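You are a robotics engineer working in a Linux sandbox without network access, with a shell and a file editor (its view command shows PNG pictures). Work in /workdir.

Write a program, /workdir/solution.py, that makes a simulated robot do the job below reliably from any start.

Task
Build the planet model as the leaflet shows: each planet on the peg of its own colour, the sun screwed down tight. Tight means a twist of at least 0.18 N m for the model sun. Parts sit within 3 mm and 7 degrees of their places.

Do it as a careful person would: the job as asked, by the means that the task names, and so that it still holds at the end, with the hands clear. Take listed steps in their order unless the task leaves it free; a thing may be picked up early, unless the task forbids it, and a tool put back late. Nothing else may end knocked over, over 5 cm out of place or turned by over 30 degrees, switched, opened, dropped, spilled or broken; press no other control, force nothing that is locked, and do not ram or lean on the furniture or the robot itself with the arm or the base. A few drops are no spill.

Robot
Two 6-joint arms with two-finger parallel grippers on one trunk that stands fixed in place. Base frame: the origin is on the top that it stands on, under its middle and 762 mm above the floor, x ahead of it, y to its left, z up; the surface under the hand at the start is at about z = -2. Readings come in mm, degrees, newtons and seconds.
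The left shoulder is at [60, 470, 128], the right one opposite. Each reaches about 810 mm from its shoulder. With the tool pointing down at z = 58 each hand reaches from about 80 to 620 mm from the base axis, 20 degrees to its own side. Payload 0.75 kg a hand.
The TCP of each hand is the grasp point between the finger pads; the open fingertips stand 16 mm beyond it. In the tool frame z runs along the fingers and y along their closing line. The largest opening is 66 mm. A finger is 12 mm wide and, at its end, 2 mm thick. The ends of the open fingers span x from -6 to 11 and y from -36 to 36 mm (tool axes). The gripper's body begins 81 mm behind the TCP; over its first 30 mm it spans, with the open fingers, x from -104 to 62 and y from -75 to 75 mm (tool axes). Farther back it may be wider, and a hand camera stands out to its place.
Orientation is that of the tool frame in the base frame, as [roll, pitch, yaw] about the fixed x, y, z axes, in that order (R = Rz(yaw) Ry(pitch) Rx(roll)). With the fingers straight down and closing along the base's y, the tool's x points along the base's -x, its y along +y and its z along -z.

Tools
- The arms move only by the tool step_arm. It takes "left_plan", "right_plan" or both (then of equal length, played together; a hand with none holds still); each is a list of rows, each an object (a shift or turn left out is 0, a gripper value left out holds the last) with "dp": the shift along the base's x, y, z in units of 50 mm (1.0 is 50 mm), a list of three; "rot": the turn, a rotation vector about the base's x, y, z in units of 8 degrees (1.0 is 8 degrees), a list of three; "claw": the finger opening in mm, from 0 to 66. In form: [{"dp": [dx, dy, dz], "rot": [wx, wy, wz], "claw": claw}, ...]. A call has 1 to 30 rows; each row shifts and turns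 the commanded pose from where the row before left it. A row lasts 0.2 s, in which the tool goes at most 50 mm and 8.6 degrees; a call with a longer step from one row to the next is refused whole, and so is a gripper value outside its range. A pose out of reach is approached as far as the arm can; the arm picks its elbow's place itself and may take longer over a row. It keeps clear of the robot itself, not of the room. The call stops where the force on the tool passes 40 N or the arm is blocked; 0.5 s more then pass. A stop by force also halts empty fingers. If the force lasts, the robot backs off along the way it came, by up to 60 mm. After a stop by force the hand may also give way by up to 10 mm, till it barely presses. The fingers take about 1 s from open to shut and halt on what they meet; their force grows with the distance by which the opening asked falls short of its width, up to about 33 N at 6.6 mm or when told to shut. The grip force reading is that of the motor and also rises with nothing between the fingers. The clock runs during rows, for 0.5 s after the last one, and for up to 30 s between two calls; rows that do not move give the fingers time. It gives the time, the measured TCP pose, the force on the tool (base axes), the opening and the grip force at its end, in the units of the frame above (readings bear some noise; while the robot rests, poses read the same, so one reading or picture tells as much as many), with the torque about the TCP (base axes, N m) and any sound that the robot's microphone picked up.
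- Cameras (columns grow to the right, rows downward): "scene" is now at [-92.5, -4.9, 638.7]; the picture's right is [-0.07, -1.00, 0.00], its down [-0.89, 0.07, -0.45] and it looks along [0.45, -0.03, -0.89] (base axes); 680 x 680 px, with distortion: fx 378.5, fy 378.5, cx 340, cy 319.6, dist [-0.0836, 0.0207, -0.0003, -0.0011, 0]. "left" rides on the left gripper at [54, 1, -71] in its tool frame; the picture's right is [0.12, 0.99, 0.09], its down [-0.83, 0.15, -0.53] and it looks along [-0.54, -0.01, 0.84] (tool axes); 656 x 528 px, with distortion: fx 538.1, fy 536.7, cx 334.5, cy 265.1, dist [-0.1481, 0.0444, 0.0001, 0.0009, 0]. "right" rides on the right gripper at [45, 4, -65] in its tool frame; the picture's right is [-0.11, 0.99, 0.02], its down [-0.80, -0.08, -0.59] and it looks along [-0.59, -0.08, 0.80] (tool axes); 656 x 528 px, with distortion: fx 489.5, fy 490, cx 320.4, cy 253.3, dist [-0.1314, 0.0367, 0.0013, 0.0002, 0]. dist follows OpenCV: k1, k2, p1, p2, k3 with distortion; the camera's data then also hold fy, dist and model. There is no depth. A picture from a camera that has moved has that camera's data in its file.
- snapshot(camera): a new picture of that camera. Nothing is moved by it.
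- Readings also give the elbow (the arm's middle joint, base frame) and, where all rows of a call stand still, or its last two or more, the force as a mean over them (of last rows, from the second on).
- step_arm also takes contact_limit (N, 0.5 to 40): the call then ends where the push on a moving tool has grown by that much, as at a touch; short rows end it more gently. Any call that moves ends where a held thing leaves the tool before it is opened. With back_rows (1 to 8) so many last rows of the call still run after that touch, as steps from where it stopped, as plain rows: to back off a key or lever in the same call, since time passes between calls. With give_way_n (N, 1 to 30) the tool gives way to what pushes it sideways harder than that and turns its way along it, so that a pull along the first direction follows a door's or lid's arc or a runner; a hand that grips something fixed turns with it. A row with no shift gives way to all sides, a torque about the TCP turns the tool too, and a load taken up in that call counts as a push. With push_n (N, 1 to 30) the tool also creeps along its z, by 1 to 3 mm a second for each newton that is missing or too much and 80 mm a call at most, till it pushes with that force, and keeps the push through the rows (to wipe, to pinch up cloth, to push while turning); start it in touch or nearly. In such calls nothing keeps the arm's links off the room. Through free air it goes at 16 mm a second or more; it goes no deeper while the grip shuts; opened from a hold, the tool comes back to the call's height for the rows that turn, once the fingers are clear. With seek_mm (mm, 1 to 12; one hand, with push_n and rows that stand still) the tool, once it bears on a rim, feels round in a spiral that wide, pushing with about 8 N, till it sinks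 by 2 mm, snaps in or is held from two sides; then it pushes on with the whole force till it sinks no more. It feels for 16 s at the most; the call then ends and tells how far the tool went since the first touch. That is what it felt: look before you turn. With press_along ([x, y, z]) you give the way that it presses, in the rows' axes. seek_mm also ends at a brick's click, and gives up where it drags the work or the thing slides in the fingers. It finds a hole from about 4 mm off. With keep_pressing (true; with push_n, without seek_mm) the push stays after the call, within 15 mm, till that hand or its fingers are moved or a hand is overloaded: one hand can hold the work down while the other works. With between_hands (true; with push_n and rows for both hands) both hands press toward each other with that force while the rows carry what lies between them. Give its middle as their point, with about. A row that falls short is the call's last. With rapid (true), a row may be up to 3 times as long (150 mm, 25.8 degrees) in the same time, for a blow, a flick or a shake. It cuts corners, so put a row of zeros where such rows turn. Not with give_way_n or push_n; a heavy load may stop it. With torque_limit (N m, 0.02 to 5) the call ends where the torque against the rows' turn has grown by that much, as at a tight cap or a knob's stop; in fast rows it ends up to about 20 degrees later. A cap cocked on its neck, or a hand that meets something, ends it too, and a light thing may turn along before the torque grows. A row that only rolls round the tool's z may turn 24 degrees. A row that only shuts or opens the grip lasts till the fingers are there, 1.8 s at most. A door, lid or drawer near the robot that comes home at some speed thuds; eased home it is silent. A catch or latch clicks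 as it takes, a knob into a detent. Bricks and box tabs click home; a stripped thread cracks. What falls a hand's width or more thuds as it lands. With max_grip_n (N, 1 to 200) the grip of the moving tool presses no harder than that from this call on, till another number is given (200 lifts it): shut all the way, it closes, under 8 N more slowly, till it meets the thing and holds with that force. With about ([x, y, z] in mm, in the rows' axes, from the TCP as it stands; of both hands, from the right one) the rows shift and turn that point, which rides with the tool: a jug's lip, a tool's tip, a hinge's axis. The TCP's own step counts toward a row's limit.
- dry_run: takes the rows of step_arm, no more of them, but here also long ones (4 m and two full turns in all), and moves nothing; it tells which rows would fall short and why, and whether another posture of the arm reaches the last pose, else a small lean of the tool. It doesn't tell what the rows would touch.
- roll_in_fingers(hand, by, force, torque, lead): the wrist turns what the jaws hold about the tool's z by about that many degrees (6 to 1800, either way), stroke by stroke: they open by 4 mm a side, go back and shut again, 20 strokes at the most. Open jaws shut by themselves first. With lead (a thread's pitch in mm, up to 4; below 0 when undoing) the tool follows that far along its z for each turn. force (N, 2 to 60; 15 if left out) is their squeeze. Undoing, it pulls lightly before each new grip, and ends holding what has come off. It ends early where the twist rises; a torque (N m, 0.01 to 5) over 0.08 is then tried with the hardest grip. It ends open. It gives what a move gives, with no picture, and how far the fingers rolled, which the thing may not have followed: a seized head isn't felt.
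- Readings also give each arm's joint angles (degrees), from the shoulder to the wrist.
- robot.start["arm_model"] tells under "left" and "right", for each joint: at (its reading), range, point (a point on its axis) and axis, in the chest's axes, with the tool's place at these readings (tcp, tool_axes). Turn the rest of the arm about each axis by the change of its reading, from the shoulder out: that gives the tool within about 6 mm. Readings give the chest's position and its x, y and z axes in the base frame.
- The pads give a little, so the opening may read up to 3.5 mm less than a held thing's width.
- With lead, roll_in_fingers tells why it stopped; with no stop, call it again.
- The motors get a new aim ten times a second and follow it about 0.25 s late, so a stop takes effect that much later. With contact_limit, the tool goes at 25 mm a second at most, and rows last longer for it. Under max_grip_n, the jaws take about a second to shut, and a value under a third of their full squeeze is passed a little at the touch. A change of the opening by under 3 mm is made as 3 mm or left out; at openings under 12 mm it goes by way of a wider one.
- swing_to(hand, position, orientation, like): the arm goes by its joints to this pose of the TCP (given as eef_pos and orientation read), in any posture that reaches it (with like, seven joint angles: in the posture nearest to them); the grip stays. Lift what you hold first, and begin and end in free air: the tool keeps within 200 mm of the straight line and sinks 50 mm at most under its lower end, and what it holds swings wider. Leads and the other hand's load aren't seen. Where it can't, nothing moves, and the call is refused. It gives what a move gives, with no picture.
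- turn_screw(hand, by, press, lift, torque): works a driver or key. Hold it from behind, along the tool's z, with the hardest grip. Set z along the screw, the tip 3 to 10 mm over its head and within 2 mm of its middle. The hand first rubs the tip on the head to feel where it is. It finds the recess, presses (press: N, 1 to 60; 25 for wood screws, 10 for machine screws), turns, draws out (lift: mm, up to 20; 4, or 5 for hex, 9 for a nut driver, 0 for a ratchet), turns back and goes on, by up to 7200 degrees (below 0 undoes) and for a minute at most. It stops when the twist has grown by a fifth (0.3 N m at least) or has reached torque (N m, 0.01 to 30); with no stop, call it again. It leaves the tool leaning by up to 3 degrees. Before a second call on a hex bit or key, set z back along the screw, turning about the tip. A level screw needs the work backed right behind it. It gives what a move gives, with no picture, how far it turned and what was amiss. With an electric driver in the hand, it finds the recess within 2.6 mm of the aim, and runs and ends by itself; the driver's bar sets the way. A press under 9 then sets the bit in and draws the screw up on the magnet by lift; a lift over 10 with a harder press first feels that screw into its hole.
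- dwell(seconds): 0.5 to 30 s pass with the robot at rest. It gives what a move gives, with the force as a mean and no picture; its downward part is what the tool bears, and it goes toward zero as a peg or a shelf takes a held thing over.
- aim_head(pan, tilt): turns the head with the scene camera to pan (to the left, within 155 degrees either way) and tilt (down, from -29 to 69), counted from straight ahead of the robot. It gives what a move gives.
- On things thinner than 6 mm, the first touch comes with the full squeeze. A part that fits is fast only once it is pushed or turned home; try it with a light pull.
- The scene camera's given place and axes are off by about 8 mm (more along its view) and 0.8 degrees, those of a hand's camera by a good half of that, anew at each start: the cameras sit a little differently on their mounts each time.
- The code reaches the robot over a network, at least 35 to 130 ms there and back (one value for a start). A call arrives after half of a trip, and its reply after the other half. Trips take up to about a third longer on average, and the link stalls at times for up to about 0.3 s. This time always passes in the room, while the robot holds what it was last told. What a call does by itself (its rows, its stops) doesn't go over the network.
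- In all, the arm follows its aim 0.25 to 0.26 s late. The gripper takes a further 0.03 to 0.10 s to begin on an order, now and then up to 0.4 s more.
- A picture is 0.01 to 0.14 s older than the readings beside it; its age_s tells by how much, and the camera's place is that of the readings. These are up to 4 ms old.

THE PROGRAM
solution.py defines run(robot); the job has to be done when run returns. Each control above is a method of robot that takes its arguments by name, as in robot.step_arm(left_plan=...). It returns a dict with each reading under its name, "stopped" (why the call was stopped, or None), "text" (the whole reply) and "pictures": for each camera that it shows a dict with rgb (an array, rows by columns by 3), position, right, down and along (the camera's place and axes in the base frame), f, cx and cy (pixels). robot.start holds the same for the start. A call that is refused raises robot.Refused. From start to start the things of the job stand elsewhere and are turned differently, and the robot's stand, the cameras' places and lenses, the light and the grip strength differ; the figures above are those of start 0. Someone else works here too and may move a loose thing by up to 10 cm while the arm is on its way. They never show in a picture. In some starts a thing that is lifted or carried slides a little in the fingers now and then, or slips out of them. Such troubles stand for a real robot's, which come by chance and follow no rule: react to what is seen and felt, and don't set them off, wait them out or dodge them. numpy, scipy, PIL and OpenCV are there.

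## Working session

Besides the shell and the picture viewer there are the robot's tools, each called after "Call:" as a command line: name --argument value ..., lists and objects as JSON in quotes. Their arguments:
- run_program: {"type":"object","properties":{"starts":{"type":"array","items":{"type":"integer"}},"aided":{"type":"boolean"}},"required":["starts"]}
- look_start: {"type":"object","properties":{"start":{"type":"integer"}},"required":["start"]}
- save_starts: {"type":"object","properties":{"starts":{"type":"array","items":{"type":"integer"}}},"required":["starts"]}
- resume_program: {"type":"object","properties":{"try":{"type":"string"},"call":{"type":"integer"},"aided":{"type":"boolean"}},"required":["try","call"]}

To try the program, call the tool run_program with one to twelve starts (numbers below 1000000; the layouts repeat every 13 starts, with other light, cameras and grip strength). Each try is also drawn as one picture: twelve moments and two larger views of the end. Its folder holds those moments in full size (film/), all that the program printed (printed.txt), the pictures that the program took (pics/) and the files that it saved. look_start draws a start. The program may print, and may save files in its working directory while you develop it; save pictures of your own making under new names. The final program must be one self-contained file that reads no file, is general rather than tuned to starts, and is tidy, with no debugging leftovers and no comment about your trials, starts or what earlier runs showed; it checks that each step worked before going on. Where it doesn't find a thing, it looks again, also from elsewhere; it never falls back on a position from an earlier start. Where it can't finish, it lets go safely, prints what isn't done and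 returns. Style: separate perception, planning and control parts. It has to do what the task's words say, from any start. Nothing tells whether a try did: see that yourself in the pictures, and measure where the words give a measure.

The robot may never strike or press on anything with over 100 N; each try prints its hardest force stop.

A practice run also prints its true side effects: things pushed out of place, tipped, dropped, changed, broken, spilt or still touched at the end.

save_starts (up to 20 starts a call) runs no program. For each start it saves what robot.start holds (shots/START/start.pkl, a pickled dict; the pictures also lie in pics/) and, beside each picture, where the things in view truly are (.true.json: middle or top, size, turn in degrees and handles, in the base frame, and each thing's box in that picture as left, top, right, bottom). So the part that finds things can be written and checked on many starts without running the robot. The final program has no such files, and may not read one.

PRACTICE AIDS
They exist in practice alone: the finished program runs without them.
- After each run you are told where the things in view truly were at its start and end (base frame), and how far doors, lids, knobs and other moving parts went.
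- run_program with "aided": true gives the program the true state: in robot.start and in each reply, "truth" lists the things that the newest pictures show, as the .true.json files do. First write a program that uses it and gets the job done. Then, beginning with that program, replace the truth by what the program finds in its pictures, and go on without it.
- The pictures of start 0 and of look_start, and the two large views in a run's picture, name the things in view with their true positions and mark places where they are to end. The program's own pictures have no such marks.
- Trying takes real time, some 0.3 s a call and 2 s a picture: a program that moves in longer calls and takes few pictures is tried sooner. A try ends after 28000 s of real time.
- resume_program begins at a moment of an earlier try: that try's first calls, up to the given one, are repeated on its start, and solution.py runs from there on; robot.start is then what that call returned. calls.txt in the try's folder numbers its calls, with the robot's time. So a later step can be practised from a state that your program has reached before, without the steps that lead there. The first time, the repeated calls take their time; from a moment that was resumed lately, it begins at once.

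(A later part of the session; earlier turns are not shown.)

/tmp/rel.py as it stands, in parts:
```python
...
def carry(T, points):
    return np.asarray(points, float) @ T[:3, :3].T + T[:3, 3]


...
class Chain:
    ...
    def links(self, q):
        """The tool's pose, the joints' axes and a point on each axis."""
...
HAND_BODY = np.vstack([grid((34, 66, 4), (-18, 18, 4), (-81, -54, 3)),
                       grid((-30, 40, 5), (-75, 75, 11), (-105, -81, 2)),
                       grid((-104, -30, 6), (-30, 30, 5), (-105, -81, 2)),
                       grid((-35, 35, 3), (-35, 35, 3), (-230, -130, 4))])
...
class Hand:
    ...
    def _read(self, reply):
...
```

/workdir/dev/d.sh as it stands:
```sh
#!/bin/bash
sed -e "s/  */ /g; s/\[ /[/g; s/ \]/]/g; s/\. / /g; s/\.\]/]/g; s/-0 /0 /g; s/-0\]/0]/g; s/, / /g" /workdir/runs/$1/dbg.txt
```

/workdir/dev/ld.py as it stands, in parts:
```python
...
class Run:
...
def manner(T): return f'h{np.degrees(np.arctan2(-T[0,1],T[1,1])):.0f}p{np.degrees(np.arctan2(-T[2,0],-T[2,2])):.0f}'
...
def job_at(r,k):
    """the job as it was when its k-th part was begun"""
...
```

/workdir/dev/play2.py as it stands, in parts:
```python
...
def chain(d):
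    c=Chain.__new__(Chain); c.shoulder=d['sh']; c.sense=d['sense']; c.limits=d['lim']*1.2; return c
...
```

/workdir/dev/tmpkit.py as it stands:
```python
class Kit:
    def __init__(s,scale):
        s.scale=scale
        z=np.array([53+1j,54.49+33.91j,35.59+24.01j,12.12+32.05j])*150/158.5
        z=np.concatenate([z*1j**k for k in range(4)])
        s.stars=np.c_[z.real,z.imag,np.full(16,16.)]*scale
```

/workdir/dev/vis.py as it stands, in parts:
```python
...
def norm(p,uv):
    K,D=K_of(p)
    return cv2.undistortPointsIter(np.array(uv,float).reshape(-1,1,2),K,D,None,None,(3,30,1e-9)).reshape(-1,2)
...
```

```bash
cd /workdir && cat dev/src/c_wfind.py dev/src/c_xbench.py
```

```text
# ---- Finding things whose place is not known -----------------------------------------

def likeness(tint, name):
    """How like a thing's colour the tints are, from 0 to 1. Glare and shade change a tint's strength."""
    own = np.array(TINTS[name])
    nearest = np.clip(tint @ own / (own @ own), 0.65, 1.4)[..., None] * own
    return np.exp(-(np.linalg.norm(tint - nearest, axis=-1) / (0.1 + 0.25 * np.linalg.norm(own))) ** 2)


def tint_at(view, points):
    pixels = view.project(points)
    pixels = pixels[view.shows(pixels)]
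    return np.median(view.sample(view.tint, pixels[None])[0], axis=0) if len(pixels) else np.full(2, 9.0)


def round_about(count):
    return np.exp(2j * np.pi * np.arange(count) / count)


def rectangle(width, length):
    """Points on a rectangle and their normals, as complex numbers."""
    run = np.linspace(-0.45, 0.45, int(min(length, 60)))
    points = np.r_[width / 2 + 1j * length * run, width * run + 0.5j * length]
    normals = np.repeat([1, 1j], len(run))
    return np.r_[points, -points], np.r_[normals, -normals]


def stencil_mean(image, offsets, weights=1.0):
    """For each pixel, the weighted mean of an image at the given offsets (column + 1j * row) from it."""
    half = int(np.abs(offsets).max()) + 1
    kernel = np.zeros((2 * half + 1, 2 * half + 1), np.float32)
    np.add.at(kernel, tuple(np.round([offsets.imag, offsets.real]).astype(int) + half), weights / len(offsets))
    return cv2.filter2D(np.float32(image), -1, kernel, borderType=cv2.BORDER_CONSTANT)


def outline_scores(edges, offsets, normals):
    """For each pixel, how well an outline round it lies on edges, up to 1."""
    return sum(stencil_mean(edges[..., k], offsets, doubled(normals)[:, k]) for k in (0, 1))


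def peaks(scores, count, least):
    """The row and column of the highest local maxima."""
    rows, columns = np.nonzero((scores >= cv2.dilate(scores, np.ones((9, 9)))) & (scores > least))
    order = np.argsort(-scores[rows, columns])[:count]
    return list(zip(rows[order], columns[order]))


class Plane:
    """A square patch of a level plane onto which pictures are laid: x runs along its rows, y down its columns."""

    def __init__(self, centre, half, step):
        x, y = np.meshgrid(*[np.arange(-half, half + step, step)] * 2)
        self.points = np.dstack([x, y, 0 * x]) + centre
        self.step = step

    def lay(self, view, image):
        """A view's image on the plane, and where the view shows the plane."""
        pixels = view.project(self.points.reshape(-1, 3))
        size = self.points.shape[:2]
        return view.sample(image, pixels.reshape(*size, 2)), view.shows(pixels).reshape(size)

    def colour_map(self, views, name):
        laid = [self.lay(view, view.tint) for view in views]
        return sum(likeness(tint, name) * seen for tint, seen in laid) / np.maximum(sum(seen for _, seen in laid), 1)


def spot_base(view, table):
    """The rough position of the bare base, a blue disc in front of the robot, or None."""
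    plane = Plane([240, -40, table + 14], 330, 3)
    blue = plane.colour_map([view], 'base')
    inside = np.outer([30, 45, 58, 66], round_about(40)).ravel()
    scores = stencil_mean(blue, inside / plane.step) - 2 * stencil_mean(blue, 86 * round_about(60) / plane.step)
    return next((plane.points[peak] - 14 * UP for peak in peaks(scores * (plane.points[..., 0] < 480), 1, 0.3)), None)


def spot_rim(view, base, former):
    """The former pose of the base, shifted to where the view shows a circle as wide as its rim, or None."""
    rim = base.shape[0]
    plane = Plane(former[:3, 3] + 2 * rim.half * UP, 230, 1.2)
    features, seen = plane.lay(view, view.features)
    normals = round_about(180)
    scores = outline_scores(edge_field(features) * seen[..., None], rim.radius / plane.step * normals, normals)
    scores *= stencil_mean(plane.colour_map([view], 'base'), 0.85 * rim.radius / plane.step * normals) > 0.08
    return next((pose(plane.points[peak] - 2 * rim.half * UP, former[:3, :3]) for peak in peaks(scores, 1, 0.15)), None)


def spot_tray(views, guess, reach, turn, growth):
    """The tray whose lilac rim the views show, or None; it is within so many mm, degrees and mm of the guess."""
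    plane = Plane(guess.place[:3, 3] + (guess.height - 2) * UP, reach + 190, 2)
    lilac = plane.colour_map(views, 'tray')
    ridges = cv2.GaussianBlur(lilac, (0, 0), 1.5) - cv2.GaussianBlur(lilac, (0, 0), 6)
    near = np.linalg.norm((plane.points - guess.place[:3, 3])[..., :2], axis=2) <= reach
    best, found = 0.04, None
    for degrees, more in grid((-turn, turn, max(turn + 1, 9)), (-growth, growth, growth // 3 * 2 + 1)):
        tray = Tray(pose(rot=rot_z(yaw_of(guess.place) + np.radians(degrees))), guess.length + more, guess.height)
        rim = rectangle(tray.width, tray.length)[0] * np.exp(1j * yaw_of(tray.place))
        scores = stencil_mean(ridges, rim / plane.step) * near
        for peak in peaks(scores, 1, best):
            tray.place[:3, 3] = *plane.points[peak][:2], guess.place[2, 3]
            best, found = scores[peak], tray
    return found


def flat_edges(view, height):
    """A plane that fills the view, and the edges on it."""
    plane = Plane(view.on_plane(view.matrix[:2, 2], height)[0], 240, 0.8)
    features, seen = plane.lay(view, view.features)
    return plane, edge_field(features) * seen[..., None]


def fit_arm(view, part, T, others, slope):
    """Fits an arm whose hub is about in place and which may lie slope degrees out of level."""
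    if slope:
        twists = turns_about(UP, 9, 1)[:, None] + turns_about(T[:3, 1], slope, 2)
        T = best_twist(view, part.shape, T, twists.reshape(-1, 6), others)
    T = best_twist(view, part.shape, T, turns_about(UP, 6), others)
    T = fit_shape(view, part.shape, T, trust(8, (6, 6, 4)), others, 9.0).pose
    return fit_shape(view, part.shape, T, trust(8, (6, 6, 4)), others)


def ends_agree(view, part, T):
    """Whether the colours of an arm's two pegs suit this pose better than the one half a turn round."""
    tints = []
    for boss in part.shape[3::2]:
        rim = 0.75 * boss.radius * round_about(16)
        tints.append(tint_at(view, carry(T, boss.centre + np.c_[rim.real, rim.imag, np.full(16, boss.half)])))
    own = np.array([TINTS[planet] for planet in ARMS[part.name][:2]])
    return np.max(tints) < 9 and (tints[0] - tints[1]) @ (own[0] - own[1]) > 0


def spot_arms(view, parts, table, others):
    """The fits of those of the orbit arms that the view shows whole. An arm is told by its square hub."""
    top = parts[0].shape[0].half[2] * 2
    plane, edges = flat_edges(view, table + 10 + top)
    side = parts[0].width / plane.step
    offsets, normals = map(np.concatenate, zip(rectangle(side, side), rectangle(0.36 * side, 0.36 * side)))
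    turns = round_about(60)[:15]
    scores = np.array([outline_scores(edges, offsets * turn, normals * turn) for turn in turns])
    found = {}
    for part in parts:
        colour = stencil_mean(plane.colour_map([view], part.name), 0.37 * side * round_about(24))
        fits = []
        for row, column in peaks(scores.max(axis=0) * colour, 3, 0.1):
            for quarter in range(4):
                yaw = np.angle(turns[scores[:, row, column].argmax()]) - part.hub_turn + quarter * np.pi / 2
                T = pose(plane.points[row, column] - top * UP, rot_z(yaw))
                fits += [fit_arm(view, part, T, others, slope) for slope in (0, 26)]
        fits = [fit for fit in fits if fit.holds(0.48, 150) and ends_agree(view, part, fit.pose)]
        if fits:
            found[part.name] = max(fits, key=lambda fit: fit.support)
    return found


def spot_ring(view, parts, table, others):
    """The fit of the ring if the view shows it."""
    part, = parts
    plane, edges = flat_edges(view, table + 15)
    normals = round_about(90)
    scores = np.minimum(*(outline_scores(edges, solid.radius / plane.step * normals, normals) for solid in part.shape))
    fits = [fit_shape(view, part.shape, pose(plane.points[peak] - 6 * UP), trust(10, 5), others)
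            for peak in peaks(scores, 4, 0.12)]
    band = 0.4 * part.width * round_about(24)
    fits = [fit for fit in fits if fit.holds(0.65, 110) and abs(fit.pose[2, 3] - table - 15) < 25
            and likeness(tint_at(view, carry(fit.pose, np.c_[band.real, band.imag, np.full(24, 6)])), 'ring') > 0.2]
    return {part.name: max(fits, key=lambda fit: fit.support)} if fits else {}


def ball_tint(view, centre, radius):
    disc = np.outer([0.3, 0.55, 0.7, 0.82], round_about(12)).ravel() * radius
    return tint_at(view, centre + np.c_[disc.real, disc.imag] @ view.camera[:3, :2].T)


def round_things(view):
    """The outermost circles in the view, each as the fit of a ball with a radius of 10 mm."""
    normals, edges = round_about(120), view.edges * view.free[..., None]
    circles = []
    for radius in 11 * 1.05 ** np.arange(40):
        scores = outline_scores(edges, radius * normals, normals)
        circles += [(scores[peak], radius, np.array(peak[::-1], float)) for peak in peaks(scores, 12, 0.28)]
    fits, taken = [], []
    for _, radius, pixel in sorted(circles, key=lambda circle: -circle[0] * circle[1] ** 0.7):
        if any(np.linalg.norm(pixel - other) < max(radius, size) for other, size in taken):
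            continue
        rays = view.rays([pixel, pixel + [radius, 0], pixel - [radius, 0]])
        centre = view.eye + rays[0] * 20 / np.linalg.norm(rays[1] - rays[2])
        fit = fit_shape(view, [Ball(10)], pose(centre), trust(20, 1), first_reach=2.5)
        if fit.holds(0.45, 55):
            fits.append(fit)
            taken.append((pixel, radius))
    return fits


def spot_balls(view, parts, table, others):
    """The rough fits of those balls of sun and planets that the view shows. They are told by size and colour."""
    known = [solid for solid in others if 5 < getattr(solid.solid, 'radius', 0) < 30]
    options = []
    for index, fit in enumerate(round_things(view)):
        sight = fit.pose[:3, 3] - view.eye
        if hidden_by(known, view.eye, view.eye + 900 * unit([sight]), 0.0).any():
            continue
        tint = ball_tint(view, fit.pose[:3, 3], 10)
        for part in parts:
            heights = view.eye[2] + sight[2] / 10 * np.array([part.width / 2, part.shape[0].radius])
            standing = table + Tray.FLOOR + part.foot
            seen = np.clip(standing, *np.sort(heights))
            height = np.clip(seen, table + part.shape[0].radius, standing + 5)
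            merit = fit.support * likeness(tint, part.name) * np.exp(-((seen - height) / 22) ** 2)
            height = np.average([height, standing], weights=[1, ((view.eye[2] - table) / 180) ** 4])
            centre = view.eye + sight * (height - view.eye[2]) / sight[2]
            options.append((merit, index, part.name, Fit(pose(centre), merit, fit.count)))
    found, best, used = {}, {}, set()
    for merit, index, name, fit in sorted(options, key=lambda option: -option[0]):
        if merit > max(0.22, 0.6 * best.setdefault(index, merit)) and index not in used and name not in found:
            used.add(index)
            found[name] = fit
    return found


SPOTTERS = {'arm': spot_arms, 'ring': spot_ring, 'globe': spot_balls}


def lie_of(part, sightings, others):
    """The fit of a globe that may stand or lie, from views paired with its ball's rough centre in each."""
    rays = [unit(centre - view.eye) for view, centre in sightings]
    weights = [np.eye(3) - 0.97 * np.outer(ray, ray) for ray in rays]
    middle = np.linalg.solve(sum(weights), sum(w @ centre for w, (_, centre) in zip(weights, sightings)))
    turns = [np.eye(3)] + [part.lying(azimuth) @ rot_y(-further) for azimuth in np.angle(round_about(24))
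                           for further in np.radians([0, 25, 50])]

    def fits(turn):
        return [fit_shape(view, part.shape, pose(view.eye + ray * (ray @ (middle - view.eye)), turn),
                          trust(3, 6 if turn[2, 2] < 1 else 2), others, 7.0) for ray, (view, _) in zip(rays, sightings)]

    return max(max(map(fits, turns), key=lambda group: sum(map(Fit.merit, group))), key=Fit.merit)


# ---- Keeping track of things whose place is known ------------------------------------

class Bench:
    """What is known of where things are."""

    def __init__(self):
        self.kit = Kit(0.97)
        self.table = 0.0
        self.base = None
        self.trays = {}
        self.loose = {}         # the poses of the parts that lie about
        self.mounted = {}       # the poses of the mounted parts on their carriers
        self.mishaps = []       # tool poses in which the present step has gone wrong

    def pose_of(self, name):
        if name in self.mounted:
            return self.pose_of(self.kit.parts[name].carrier) @ self.mounted[name]
        return self.base if name == 'base' else self.loose[name]

    def seat_of(self, part):
        return self.pose_of(part.carrier) @ part.seat

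    def shape_of(self, names, frame=np.eye(4)):
        """The named parts as one shape in the given frame."""
        return [solid for name in names
                for solid in placed(self.kit.parts[name].shape, inverse(frame) @ self.pose_of(name))]

    def solids(self, but=None):
        """The trays and all parts but one."""
        walls = [wall for tray in self.trays.values() for wall in tray.walls]
        names = () if self.base is None else ('base', *self.mounted, *self.loose)
        return walls + self.shape_of(name for name in names if name != but)

    def off_seat(self, part):
        """A loose part's pose against its seat."""
        return inverse(self.seat_of(part)) @ self.loose[part.name]

    def is_on_seat(self, part):
        """Whether a loose part is as far down on its seat as it goes without screwing."""
        if part.name not in self.loose:
            return False
        off = self.off_seat(part)
        return np.linalg.norm(off[:2, 3]) < 3 + part.thread and off[2, 3] < 2.4 + part.thread and tilt_of(off) < 6

    def book(self, part):
        """Takes a loose part as mounted from now on."""
        self.mounted[part.name] = part.seat @ pose(rot=rot_z(yaw_of(self.off_seat(part))))
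        del self.loose[part.name]
        self.mishaps.clear()

    def level_base(self):
        """Drops what former views have added to the base's height and tilt."""
        self.base = levelled(raised(self.base, self.table - self.base[2, 3]))

    def _with_model_at(self, view, start, prior, covers):
        """The fit of the model about a pose of its base, with the poses of the mounted parts that go with it."""
        trial = copy.copy(self)
        trial.base, trial.mounted = start, dict(self.mounted)
        trial._track_arms(view, covers, 1.0)
        shape = trial.shape_of(['base', *trial.mounted], start)
        fit = fit_shape(view, shape, start, prior, covers + self.shape_of(self.loose), 8.0)
        trial.base = fit.pose
        trial._track_arms(view, covers, 0.3)
        note('model', view, shape, fit, self.base)
        return fit, trial.mounted

    def _load_of(self, arm):
        """The names of an arm and of the planets on it."""
        return [arm] + [name for name in self.mounted if self.kit.parts[name].carrier == arm]

    def _track_arms(self, view, covers, doubt):
        """The arms have some play on the post."""
        for name in [name for name in ARMS if name in self.mounted]:
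            part, load = self.kit.parts[name], self._load_of(name)
            shape = self.shape_of(load, self.pose_of(name))
            others = covers + self.shape_of(other for other in ['base', *self.mounted] if other not in load)
            T = best_twist(view, shape, self.seat_of(part), turns_about(UP, 10), others)
            fit = fit_shape(view, shape, T, trust(doubt, (0.3, 0.3, 3)), others)
            if fit.holds(0.5, 50):
                self.mounted[name] = pose(part.seat[:3, 3], rot_z(yaw_of(inverse(self.base) @ fit.pose)))

    def _turned_like_arms(self, view, base, covers):
        """A pose of the base, turned so that the mounted arms lie on most edges."""
        total = np.zeros(360)
        for name in [name for name in ARMS if name in self.mounted]:
            shape, seat = self.shape_of(self._load_of(name), self.pose_of(name)), self.kit.parts[name].seat
            scores = np.concatenate([twist_scores(view, shape, base @ pose(rot=rot_z(np.radians(yaw))) @ seat,
                                                  turns_about(UP, 7, 1), covers) for yaw in range(7, 360, 15)])
            total += np.max([np.roll(scores, play) - 0.002 * play ** 2 for play in range(-6, 7)], axis=0)
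        return base @ pose(rot=rot_z(np.radians(total.argmax())))

    def find_model(self, view):
        """Finds the model wherever it stands in the view."""
        self.level_base()
        start, covers = self.base, self.shape_of(self.loose)
        if self.mounted:
            base = self.kit.parts['base']
            start = spot_rim(view, base, self.base)
            if start is None:
                return False
            start = fit_shape(view, base.shape[:2], start, trust((5, 5, 1), 0.2), covers, 8.0).pose
            start = self._turned_like_arms(view, levelled(start), covers)
        return self._settle_model(view, start, [], 6 if self.mounted else np.inf)

    def track_model(self, view, covers, reach):
        """Corrects the poses of the base and its arms; False if the model is not within reach mm of its place."""
        shape = self.shape_of(['base', *self.mounted], self.base)
        shifts = level_shifts(view, self.base, reach)
        return self._settle_model(view, best_twist(view, shape, self.base, shifts, covers + self.shape_of(self.loose)),
                                  covers, reach + 2)

    def _settle_model(self, view, start, covers, reach):
        """Fits the model about a pose, or where the base's stars put it if that is within reach mm of there."""
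        stars = locate_by_stars(view, self.kit, start, (1.5, 0.005))
        if stars and stars[1] >= 6 + len(self.mounted) // 2 and np.linalg.norm((stars[0] - start)[:3, 3]) < reach:
            start, prior = stars[0], trust(0.4, (0.2, 0.2, 0.05))
        elif np.isinf(reach):
            return False
        else:
            prior = trust((3, 3, 1.5), (0.3, 0.3, 0.2))
        fit, mounted = self._with_model_at(view, start, prior, covers)
        dbg('   model', show(fit.pose), stars and stars[1])
        found = fit.holds(0.45, 70) or fit.holds(0.38, 500)
        if found:
            self.base, self.mounted = fit.pose, mounted
        return found

    def track_seat(self, view, part, covers):
        """A part's seat, measured on its carrier if the view shows enough of that."""
        if part.carrier == 'base':
            return self.seat_of(part)
        carrier, start = self.kit.parts[part.carrier], self.pose_of(part.carrier)
        prior = trust(0.4, (0.4, 0.4, 2)) if carrier.kind == 'arm' else trust((2, 2, 0.7), 0.3)
        fit = fit_shape(view, carrier.shape, start, prior, covers + self.solids(carrier.name), 9.0)
        note('carrier', view, carrier.shape, fit, start)
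        return (fit.pose if fit.holds(0.5, 35) else start) @ part.seat

    def track_loose(self, view, part, reach):
        """Corrects a loose part's pose; False if it is not within reach mm of it, or lies differently."""
        at, others = self.loose[part.name], self.solids(part.name)
        T = best_twist(view, part.shape, at, level_shifts(view, at, reach), others)
        if part.kind == 'arm':
            T = best_twist(view, part.shape, T, turns_about(UP, 4), others)
        standing = part.kind == 'globe' and tilt_of(at) < 3
        fit = fit_shape(view, part.shape, T, trust((8, 8, 5), 0.5 if standing else 2), others, 8.0)
        note('loose ' + part.name, view, part.shape, fit, at)
        if not fit.holds(0.5, 60):
            return False
        if part.kind == 'globe':
            stem = fit_shape(view, part.shape[1:2], fit.pose, trust(0.3, 1), others + placed(part.shape[::2], fit.pose))
            colour = likeness(ball_tint(view, fit.pose[:3, 3], part.shape[0].radius), part.name)
            dbg('   stem', round(stem.support, 2), stem.count, 'colour', round(colour, 2))
            if colour < 0.1 or (stem.count >= 12 and stem.support < 0.35):
                return False
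        self.loose[part.name] = fit.pose
        return True

    def fit_on_seat(self, view, part):
        """The fit of a part on its seat or anywhere on the way down to it."""
        seat, others = self.seat_of(part), self.solids(part.name)
        twists = np.outer(np.arange(0, part.travel + 3, 0.5), np.r_[UP, 0, 0, 0])
        if part.kind == 'arm':
            twists = (twists[::2, None] + turns_about(UP, 6, 1)).reshape(-1, 6)
        start = best_twist(view, part.shape, seat, twists, others)
        fit = fit_shape(view, part.shape, start, trust((0.5, 0.5, 5), 3), others, 7.0)
        note('on seat ' + part.name, view, part.shape, fit, seat)
        return fit

    def find_on_seat(self, view, part):
        """Notes a part's pose if the view shows it on its seat or on the way down to it."""
        fit = self.fit_on_seat(view, part)
        found = fit.holds(0.5, 50) and np.linalg.norm((fit.pose - self.seat_of(part))[:2, 3]) < 3 + part.thread
        if found:
            self.loose[part.name] = fit.pose
        return found


def fit_in_fingers(view, part, held):
    """The fit of a part that is held about so in the tool; it may have slid and swung between the pads."""
    start, axes = view.tool @ held, view.tool[:3, :3]
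    prior = trust((2, 1, 2), (1.5, 1, 3), axes)
    slides = grid((-8, 8, 33), (-0.6, 0.6, 3), (-6, 12, 37)) @ np.c_[axes.T, np.zeros((3, 3))]
    fits = [fit_shape(view, part.shape, start, prior, first_reach=9.0)]
    for swing in np.radians([0, -7, 7, -14, 14, -22, 22, -30, 30]):
        if any(fit.holds(0.58 if swing else 0.8) for fit in fits):
            break
        T = best_twist(view, part.shape, nudged(start, np.r_[0, 0, 0, axes[:, 1] * swing]), slides)
        fits.append(fit_shape(view, part.shape, fit_shape(view, part.shape, T, prior, first_reach=14.0).pose, prior))
    fit = max(fits, key=lambda fit: fit.support * min(fit.count, 60))
    if part.kind == 'globe':
        swung = [nudged(fit.pose, twist) for twist in turns_about(axes[:, 1], 24, 6)]
        other = max((fit_shape(view, part.shape, T, prior, first_reach=7.0) for T in swung), key=Fit.merit)
        fit = other if other.merit() > fit.merit() + 8 else fit
    note('held ' + part.name, view, part.shape, fit, start, len(fits))
    return fit
```

```bash
cd /workdir && cat dev/mk.sh dev/s.sh dev/r.sh dev/ed.py; ls dev; ls -d runs* */ | head -30; cat dev/harness.py 2>/dev/null | head -150
```

```text
#!/bin/bash
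cd /workdir; cat dev/src/*.py dev/harness.py "$@" > solution.py; python -m py_compile solution.py; python -m pyflakes solution.py 2>/dev/null
#!/bin/bash
for d in /workdir/runs/$1_*; do echo "--- $(basename $d)"; /workdir/dev/d.sh $(basename $d) | grep -E "=====|lowered|TROUBLE|END" | sed 's/TROUBLE //; s/; the commanded.*//' | awk '/=====/{printf " %s%s:", $1,$3; next} /lowered/{printf "L"; next} {printf " {%s}", $0}'; echo; done
#!/bin/bash
# r.sh RUN a b [grep-v pattern]
/workdir/dev/d.sh $1 | awk -v a=$2 -v b=$3 '{n=substr($1,2,length($1)-2)+0} n>=a && n<=b' | grep -v -E "${4:-XXXX}" | cut -c1-200

import os; os.chdir('/workdir/dev/src')
def sub(path, old, new, count=1):
    s=open(path).read()
    assert old in s, (path, old[:60])
    open(path,'w').write(s.replace(old,new,count))
def between(path, a, b, new):
    s=open(path).read(); i=s.index(a); j=s.index(b,i+1) if b else len(s)
    open(path,'w').write(s[:i]+new+s[j:])
ba.py
cmd.py
crop.py
d.sh
dims.py
e1.py
e2.py
e3.py
e4.py
e5.py
e6.py
ed.py
fits.py
harness.py
j1.py
k1.py
kin.py
lag.py
lag2.py
ld.py
mk.sh
mont.py
play.py
play2.py
r.sh
release.py
s.sh
simnudge.py
small.py
src
src_014
src_old
t_find.py
t_find2.py
tmpkit.py
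vis.py
xlib.py
__pycache__/
dev/
pics/
runs
runs/
shots/
start0/

# ---- development harness ----
import pickle as _pk, traceback as _tb, time as _time, glob as _glob
np.set_printoptions(precision=2,suppress=True,linewidth=220)
_LOG=[]; _DBG=open('dbg.txt','w'); _TRUTH={}; _T0=_time.time(); NOTES={'fits':[],'states':[]}; _LAST={}
TRUE={'base':'star base','sun':'model sun','ring':'planet ring',**{n:n+' orbit arm' for n in ARMS},**{n:'planet '+n for n in PLANETS}}
def dbg(*a):
    print(f'[{len(_LOG)}]',*[round(float(x),2) if isinstance(x,(float,np.floating)) else x for x in a],file=_DBG); _DBG.flush()
def show(T): return f'{np.round(T[:3,3],1)} yaw {np.degrees(yaw_of(T)):.1f} tilt {np.round(np.degrees(T[:2,2]),1)}'
def manner(T): return f'h{np.degrees(np.arctan2(-T[0,1],T[1,1])):.0f}p{np.degrees(np.arctan2(-T[2,0],-T[2,2])):.0f}'
def force(h): return _LAST['r'][h.side+'_force']
def truth(n):
    t=_TRUTH.get(TRUE[n]); return t and f"<{n} {[int(x) for x in t['centre']]} y{t['yaw']:.0f} t{t['tilt']}>"
def note(what,view,shape,fit,start,*more):
    NOTES['fits'].append((view.index,what,visible_outline(view,shape,fit.pose)[1].astype(np.float32)))
    dbg('  fit',what,np.round(twist_between(start,fit.pose)*[1,1,1,57,57,57],1),round(fit.support,2),fit.count,*more)
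class _Robot:
    def __init__(s,r):
        s._r=r; s.start=dict(r.start); s.Refused=r.Refused; _LAST['r']=r.start; _TRUTH.update({t['name']:t for t in r.start.get('truth',[])})
    def __getattr__(s,n):
        f=getattr(s._r,n)
        def g(**k):
            if len(_LOG)>globals().get('CAP',1100): raise _Stop()
            r=f(**k); c=dict(r); _TRUTH.update({t['name']:t for t in r.get('truth',[])})
            if 'left_force' in r: _LAST['r']=r
            c['pictures']={h:{a:(b if a!='rgb' else cv2.imencode('.png',b,[cv2.IMWRITE_PNG_COMPRESSION,1])[1].tobytes()) for a,b in p.items()} for h,p in r.get('pictures',{}).items()}
            _LOG.append(dict(call=n,args=k,reply=c))
            extra=[l for l in r['text'].split('\n') if not l.startswith(('left_','right_','t:','chest','head pan','taken','left joints allow','right joints allow'))]
            if extra: dbg('  ROBOT',n,extra)
            return r
        return g
_vi=View.__init__
def _vinit(s,picture,camera=None,tool=None,opening=None):
    _vi(s,picture,camera,tool,opening)
    if _LOG and _LOG[-1]['call']=='snapshot': _LOG[-1]['view']=(camera,tool,opening); s.index=len(_LOG)
View.__init__=_vinit
def _state(j):
    b=j.bench
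    return _pk.loads(_pk.dumps(dict(call=len(_LOG),t=_LAST['r']['t'],key=[_LAST['r'][h.side+'_eef_pos'] for h in j.crew.hands],scale=b.kit.scale,table=b.table,base=b.base,loose=b.loose,mounted=b.mounted,
        trays={k:(t.place,t.length,t.height) for k,t in b.trays.items()},out=[h.side for h in j.crew.out],last=j.last_seen,model=j.crew.robot.start['arm_model'],
        hands=[(h.calibration.values,h.calibration.stated_mount,h.calibration.frame,h.aim) for h in j.crew.hands])))
def _restore(j,S):
    b=j.bench; b.kit=Kit(S['scale']); b.table=S['table']; b.base=S['base']; b.loose=dict(S['loose']); b.mounted=dict(S['mounted']); b.trays={k:Tray(*v) for k,v in S['trays'].items()}
    j.crew.out=[h for h in j.crew.hands if h.side in S['out']]; j.last_seen=S['last']
    for h,(v,m,f,a) in zip(j.crew.hands,S['hands']): h.calibration=Calibration(h.chain,m,v); h.calibration.frame=f; h.aim=a
_mount=Job.mount
class _Stop(Exception): pass
def _m(j,name):
    NOTES['states'].append(_state(j)); _pk.dump(NOTES['states'],open('states.pkl','wb'))
    dbg('=====',name,'t',_LAST['r']['t'],'real',round(_time.time()-_T0),'cpu',round(_time.process_time()))
    if name==globals().get('STOP_AT'): raise _Stop()
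    _mount(j,name)
Job.mount=_m
_run=run
def run(robot):
    R=_Robot(robot)
    try:
        if robot.start['t']>5:
            key=np.array([robot.start[s+'_eef_pos'] for s in ('left','right')])
            S=min((S for f in _glob.glob('/workdir/runs/*/states.pkl') for S in _pk.load(open(f,'rb'))),key=lambda S:np.abs(key-S['key']).sum())
            dbg('resumed',S['call'],S['t'],robot.start['t'],np.abs(key-S['key']).sum()); R.start.setdefault('arm_model',S['model'])
            Job.prepare=lambda j:_restore(j,S)
        _run(R)
    except _Stop: pass
    except Exception: print(_tb.format_exc()[-700:]); dbg(_tb.format_exc())
    finally:
        dbg('END',_LAST['r']['t'],'real',round(_time.time()-_T0),'cpu',round(_time.process_time()))
        _pk.dump(dict(log=_LOG,notes=NOTES,start={k:v for k,v in robot.start.items()}),open('log.pkl','wb'))
```

```bash
cd /workdir && cat dev/ld.py; dev/s.sh 020 | tail -40
```

```text
import pickle,os,glob
_src=sorted(glob.glob('/workdir/dev/src/*.py'))
for _f in _src: exec(compile(open(_f).read(),_f,'exec'))
if 'Kit' not in globals(): exec(open('/workdir/dev/tmpkit.py').read())
np.set_printoptions(precision=2,suppress=True,linewidth=220)
class Run:
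    def __init__(s,name):
        s.dir=f'/workdir/runs/{name}'; d=pickle.load(open(s.dir+'/log.pkl','rb')); s.log=d['log']; s.notes=d['notes']; s.start=d['start']
    def pic(s,i):
        p=dict(list(s.log[i-1]['reply']['pictures'].values())[0]); p['rgb']=cv2.imdecode(np.frombuffer(p['rgb'],np.uint8),1); return p
    def view(s,i):
        v=View(s.pic(i),*s.log[i-1].get('view',())); v.index=i; return v
    def snaps(s,cam=None): return [i+1 for i,l in enumerate(s.log) if l['call']=='snapshot' and cam in (None,l['args']['camera'])]
    def truth(s,i=None):
        T={t['name']:t for t in s.start.get('truth',[])}
        for l in s.log[:i]: T.update({t['name']:t for t in l['reply'].get('truth',[])})
        return T
def draw(v,bodies=(),crop=None,size=440,label=''):
    pts=[visible_outline(v,sh,T,[s for b in bodies if b[0] is not sh for s in placed(*b)])[1] for sh,T in bodies]
    if crop is None: c=np.array([328,264.]); h=328
    elif crop=='auto':
        P=pts[0] if len(pts[0]) else np.array([[0,0],[656,528.]]); c=(P.min(0)+P.max(0))/2; h=(P.max(0)-P.min(0)).max()/2+15
    else: c=v.project(crop[0])[0]; h=crop[1]*v.matrix[0,0]/np.linalg.norm(crop[0]-v.eye)
    k=size/(2*h); M=np.array([[k,0,size/2-k*c[0]],[0,k,size/2-k*c[1]]])
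    im=cv2.warpAffine(v.rgb,M,(size,size),flags=cv2.INTER_CUBIC if k>1 else cv2.INTER_LINEAR)
    for P,col in zip(pts,[(0,255,0),(255,0,0)]+[(0,255,255)]*30):
        for p in P@M[:,:2].T+M[:,2]: cv2.circle(im,tuple(np.round(p*16).astype(int)),10,col,-1,cv2.LINE_AA,4)
    im=np.ascontiguousarray(im[::-1,::-1]) if v.tool is not None else im
    cv2.putText(im,f'{getattr(v,"index","")} {label}',(3,14),0,0.45,(255,255,0),1,cv2.LINE_AA)
    return im
def sheet(ims,cols=3,out='/tmp/a.png'):
    ims=list(ims)
    while len(ims)%cols: ims.append(np.zeros_like(ims[0]))
    cv2.imwrite(out,np.vstack([np.hstack(ims[i:i+cols]) for i in range(0,len(ims),cols)])[...,::-1])
import time
QUIET=[False]
def dbg(*a):
    if not QUIET[0]: print(*a)
def note(what,view,shape,fit,start,*more): dbg('  fit',what,np.round(twist_between(start,fit.pose)*[1,1,1,57,57,57],1),round(fit.support,2),fit.count,*more)
def show(T): return f'{np.round(T[:3,3],1)} yaw {np.degrees(yaw_of(T)):.1f} tilt {np.round(np.degrees(T[:2,2]),1)}'
def manner(T): return f'h{np.degrees(np.arctan2(-T[0,1],T[1,1])):.0f}p{np.degrees(np.arctan2(-T[2,0],-T[2,2])):.0f}'
def truth(n): return ''
class _Fake:
    def __init__(s,start): s.start=start
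def job_at(r,k):
    """the job as it was when its k-th part was begun"""
    S=r.notes['states'][k]; st=dict(r.start); st.setdefault('arm_model',S['model'])
    st['pictures']=dict(st['pictures'])
    for side in ('left','right'):
        if side not in st['pictures']: st['pictures'][side]=r.pic(r.snaps(side)[0])
    j=Job(_Fake(st))
    b=j.bench; b.kit=Kit(S['scale']); b.table=S['table']; b.base=S['base']; b.loose=dict(S['loose']); b.mounted=dict(S['mounted']); b.trays={k:Tray(*v) for k,v in S['trays'].items()}
    for h,(v,m,f,a) in zip(j.crew.hands,S['hands']): h.calibration=Calibration(h.chain,m,v); h.calibration.frame=f; h.aim=h.q=a
    j.call=S['call']
    return j
--- 020_start45
 [68]white:L [106]orange:L [145]pink:L [176]purple:L [204]sun:L [305]mercury:L [332]venus:L [361]earth:L [391]mars:L [419]jupiter:L [445]saturn:L [472]uranus:L [500]neptune:LLLLLLL [570]ring:L {[608] END 1102.4 real 1752 cpu 164}
--- 020_start47
 [60]white:L [99]orange:L [132]pink:L [162]purple:LL [204]sun:L [293]mercury:LL [333]venus:L [364]earth:LL [402]mars:L [428]jupiter:L [455]saturn:L [481]uranus:L [507]neptune:L [535]ring:L {[573] END 958.2 real 1493 cpu 111}
--- 020_start48
 [64]white:L [102]orange:L [135]pink:L [169]purple:L [202]sun:L [304]mercury:L [331]venus:L [359]earth:LL [415]mars:LL [448]jupiter:L [477]saturn:LLLL [528]uranus:L [556]neptune:L [586]ring:L {[624] END 1060.8 real 1698 cpu 127}
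--- 020_start49
 [66]white:L [102]orange:LL [145]pink:L [178]purple:L [211]sun:L {[283] the sun has left its stud} [325]mercury: {[327] the mercury is not as it was} {[339] the mercury is not as it was} {[351] the mercury is not as it was} {[363] the mercury is not as it was} {[375] the mercury is not as it was} {[393] the right hand has met something} {[406] the mercury is not as it was} {[418] the mercury is not as it was} {[438] the mercury cannot be made out between the fingers} [443]venus:LLL [488]earth:L [515]mars: {[517] the mars is not as it was}LL {[556] the mars has swung between the fingers} {[578] the right hand has met something}L [626]jupiter:L [657]saturn:L [683]uranus: {[685] the uranus is not as it was} {[705] the uranus cannot be made out between the fingers} {[713] the uranus has swung between the fingers} {[728] the uranus is not as it was} {[750] the right hand fell short of its goal} {[754] END 1565.9 real 2285 cpu 333}
```

```bash
cd /workdir && dev/r.sh 020_start49 683 760 "bring|lower " | head -120
```

```text
[683] fit model [0.1 0.2 -0.1 0.2 0 0] 0.68 540
[683] model [227.5 -43.7 -9] yaw -113.3 tilt [0 0.1] 6
[683] fit on seat saturn [-0.3 -0.3 -0.1 3.7 -2.3 0] 0.76 182
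[683] RESULT saturn [0.2 0.4 -0.1] yaw 0.0 tilt [0.6 4.4] <saturn [133 -4 55] y77 t0> <base [213 -36 31] y-110 t0>
[683] ===== uranus t 1387.5 real 2050 cpu 283
[683] plan right 0.3 0.0 h75p6 h111p6
[685] fit loose uranus [-2.9 -0.5 -9.8 0 0.1 0] 0.69 120
[685] stem 0.11 18 colour 1.0
[685] TROUBLE the uranus is not as it was
[689] fit model [-0.1 -0.3 -0.8 -0.2 -0.2 0.9] 0.65 1392
[689] model [227.4 -44.1 -8.2] yaw -112.3 tilt [-0.2 0.2] None
[689] found model [227.4 -44.1 -8.2] yaw -112.3 tilt [-0.2 0.2] <base [213 -36 31] y-110 t0>
[691] fit spot uranus [226 -320 18.3 0 0 0] 0.8 100
[691] fit spot mercury [253 -401 15.2 0 0 0] 0.54 100
[691] 
[693] fit spot uranus [227.1 -318.1 14.8 0 0 0] 0.88 100
[693] fit spot mercury [255.7 -402 9.6 0 0 0] 0.69 76
[693] 
[695] fit spot uranus [229 -321.7 15.4 0 0 0] 0.83 100
[695] fit spot mercury [257.4 -405 10.5 0 0 0] 0.76 62
[695] 
[695] fit lie uranus [229.8 -319.6 7.3 -75.3 -44.3 -99] 0.93 122 74.6
[695] found uranus [229.8 -319.6 7.3] yaw -119.4 tilt [27 48.2] <uranus [220 -316 9] y-22 t72>
[695] plan right 4.9 0.0 h76p-30 h172p44
[697] fit loose uranus [-0.4 -0.4 1.1 0.4 -0.3 0.4] 0.93 122
[697] stem 0.94 34 colour 1.0
[699] fit loose uranus [-0.1 0 -0.2 0.4 -0.2 -0.1] 0.94 127
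[699] stem 0.92 39 colour 1.0
[703] gripped 22.3 26.33
[705] fit held uranus [2.1 4.9 2.3 28.9 -7.1 1.3] 0.3 91 10
[705] TROUBLE the uranus cannot be made out between the fingers
[710] fit model [-0.1 0.5 0.4 -0.1 0.1 0] 0.68 1584
[710] model [227.3 -43.5 -7] yaw -112.3 tilt [0.1 0.1] 5
[710] found model [227.3 -43.5 -7] yaw -112.3 tilt [0.1 0.1] <base [213 -36 31] y-110 t0>
[710] deliver 4.0 0.0 h176p44
[713] fit held uranus [1.6 -0.2 4.8 1.3 -21.6 -4] 0.6 123 8
[713] fit model [-0.7 0.1 0.7 -0.9 -0.1 0] 0.6 411
[713] model [226.6 -43.4 -6.8] yaw -112.3 tilt [-0.1 0.9] None
[713] fit carrier [0 -0.1 -0.4 0 0 0] 0.77 132
[713] TROUBLE the uranus has swung between the fingers
[718] fit model [1 -0.1 0.5 -0.1 0.1 0] 0.69 1583
[718] model [227.6 -43.5 -7] yaw -112.3 tilt [0.1 0.1] 5
[718] found model [227.6 -43.5 -7] yaw -112.3 tilt [0.1 0.1] <base [213 -36 31] y-110 t0>
[726] plan right 3.0 0.0 h157p-30 h157p43
[728] fit loose uranus [-2.1 0.6 -6 0.3 -0.1 1] 0.62 122
[728] stem 0.0 33 colour 0.99
[728] TROUBLE the uranus is not as it was
[732] fit model [-0.3 -0.3 -0.7 -0.2 -0.2 -0.1] 0.67 1401
[732] model [227.3 -43.8 -8.2] yaw -112.4 tilt [-0.2 0.2] None
[732] found model [227.3 -43.8 -8.2] yaw -112.4 tilt [-0.2 0.2] <base [213 -36 31] y-110 t0>
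[734] fit spot uranus [89.3 -202.9 18.2 0 0 0] 0.81 100
[734] 
[736] fit spot uranus [86.8 -200.1 14.3 0 0 0] 0.85 100
[736] 
[738] fit spot uranus [93.8 -202.3 14.4 0 0 0] 0.71 100
[738] 
[738] fit lie uranus [92.2 -198.7 0.3 8 -72.5 11.7] 0.92 128 73.19
[738] found uranus [92.2 -198.7 0.3] yaw 13.7 tilt [-53.4 -12.5] <uranus [85 -193 4] y96 t72>
[738] plan right 3.4 0.0 h-167p-30 h157p43
[740] fit loose uranus [-0.2 -0.5 1.5 0 -0.2 -0.2] 0.98 122
[740] stem 0.97 34 colour 0.98
[742] fit loose uranus [0.1 -0.3 0.4 0 0.1 0.1] 0.96 128
[742] stem 0.95 39 colour 0.97
[746] gripped 24.6 26.33
[748] fit held uranus [0 2.2 -0.2 0.9 0.3 -3.3] 0.94 106 1
[748] deliver 2.6 0.0 h-21p43
[749] ROBOT step_arm ["right hand out of reach approached as far as the arm can: row 9 (row 9: the arm would meet the robot's body; short by 8.0 mm and 4.0 degrees)"]
[750] ROBOT step_arm ["right hand out of reach approached as far as the arm can: row 1 (row 1: the arm would meet the robot's body; short by 11.0 mm and 4.0 degrees)"]
[750] TROUBLE the right hand fell short of its goal
[752] ROBOT step_arm ["right hand out of reach approached as far as the arm can: row 1 (row 1: the arm would meet the robot's body; short by 25.0 mm and 2.0 degrees)"]
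[753] ROBOT step_arm ["right hand out of reach approached as far as the arm can: row 1 (row 1: the arm would meet the robot's body; short by 36.0 mm and 2.0 degrees)"]
[754] ROBOT step_arm ["right hand out of reach approached as far as the arm can: row 1 (row 1: the arm would meet the robot's body; short by 6.0 mm and 4.0 degrees)"]
[754] END 1565.9 real 2285 cpu 333
```

```bash
cd /workdir && cat > /tmp/t1.py <<'E'
exec(open('/workdir/dev/ld.py').read())
r=Run('020_start49')
j=job_at(r,len(r.notes['states'])-1); h=j.crew.right
for i in range(746,755):
    l=r.log[i-1]; rep=l['reply']
    if 'right_eef_pos' not in rep: continue
    h._read(rep); T,ax,pts=h.chain.links(h.q)
    body=carry(T,HAND_BODY)
    d=np.linalg.norm(body[:,:2],axis=1); k=d.argmin()
    fore=pts[2]+np.outer(np.linspace(0,1,11),pts[3]-pts[2])
    print(i,l['call'],len(l['args'].get('right_plan',[])),np.degrees(h.q),T[:3,3],manner(T),'wrist',pts[3],'elbow',pts[2],'body',d.min().round(),HAND_BODY[k],body[k],'fore',np.linalg.norm(fore[:,:2],axis=1).min().round())
E
python /tmp/t1.py; cat shots/0/pics/*scene*.json 2>/dev/null | head -c 600; ls runs/020_start49 runs/020_start49/film
```

```text
746 step_arm 3 [106.4    4.87 139.52 -39.29  47.91 -51.5 ] [  81.1  -209.26    2.25] h-172p-28 wrist [ -13.29 -221.08  177.95] elbow [  36.05 -388.63  421.86] body 143.0 [   5.  -75. -105.] [  25.67 -140.55   96.5 ] fore 221.0
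747 step_arm 5 [106.61  -0.84 137.97 -35.21  53.69 -57.3 ] [  79.4  -210.29   32.76] h-172p-28 wrist [ -14.1  -221.57  208.97] elbow [  44.24 -417.16  428.84] body 143.0 [   5.  -75. -105.] [  24.52 -141.3   127.11] fore 222.0
749 step_arm 30 [100.7   12.62 114.81 -35.48  64.69 -17.01] [  99.8  -116.11   56.71] h141p-25 wrist [  -7.21 -114.4   225.43] elbow [  37.04 -348.51  407.75] body 22.0 [-104.  -30. -105.] [ -2.77 -22.21 115.05] fore 115.0
750 step_arm 3 [100.69  12.6  114.81 -35.46  64.67 -17.  ] [  99.79 -116.08   56.73] h141p-25 wrist [  -7.14 -114.43  225.5 ] elbow [  37.07 -348.57  407.78] body 22.0 [-104.  -30. -105.] [ -2.74 -22.19 115.16] fore 115.0
751 step_arm 3 [100.69  12.6  114.81 -35.46  64.67 -17.  ] [  99.79 -116.08   56.73] h141p-25 wrist [  -7.14 -114.43  225.5 ] elbow [  37.07 -348.57  407.78] body 22.0 [-104.  -30. -105.] [ -2.74 -22.19 115.16] fore 115.0
752 step_arm 9 [100.51  12.61 114.8  -35.46  64.67 -16.96] [ 100.93 -116.18   56.75] h141p-25 wrist [  -6.   -114.18  225.52] elbow [  37.46 -348.48  407.77] body 22.0 [-104.  -30. -105.] [ -1.24 -21.92 115.21] fore 114.0
753 step_arm 25 [100.51  12.61 114.8  -35.46  64.68 -16.87] [ 100.93 -116.2    56.74] h141p-25 wrist [  -6.   -114.16  225.5 ] elbow [  37.46 -348.45  407.76] body 22.0 [-104.  -30. -105.] [ -1.09 -21.82 115.26] fore 114.0
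754 step_arm 27 [100.51  12.61 114.8  -35.46  64.68 -16.87] [ 100.93 -116.2    56.74] h141p-25 wrist [  -6.   -114.16  225.5 ] elbow [  37.46 -348.45  407.76] body 22.0 [-104.  -30. -105.] [ -1.09 -21.82 115.26] fore 114.0
{"position": [-92.5, -4.9, 638.7], "right": [-0.0729, -0.9973, 0.0], "down": [-0.8897, 0.065, -0.4519], "along": [0.4507, -0.0329, -0.8921], "f": 378.5, "cx": 340.0, "cy": 319.6, "fy": 378.5, "dist": [-0.0836, 0.0207, -0.0003, -0.0011, 0], "model": "radial", "age_s": 0.031}{"time_s": 0.0, "things": [{"name": "star base", "centre": [290.0, -23.0, 39.0], "size": [148.0, 148.0, 81.0], "yaw": -55.0, "tilt": 0, "foot_top_z": [-2.0, 79.0], "box": [300, 259, 377, 326]}, {"name": "white orbit arm", "centre": [214.0, 232.0, 22.0], "size": [210.0, 24.0, 22.0], "yaw": 89.0, "tilt": 4, "foot_top_z": [3.0,runs/020_start49:
calls.txt
dbg.txt
film
film.png
log.pkl
pics
printed.txt
solution.py
states.pkl

runs/020_start49/film:
00_0s.png
01_49s.png
02_89s.png
03_160s.png
04_251s.png
05_351s.png
06_558s.png
07_738s.png
08_922s.png
09_1142s.png
10_1335s.png
11_1566s.png
```

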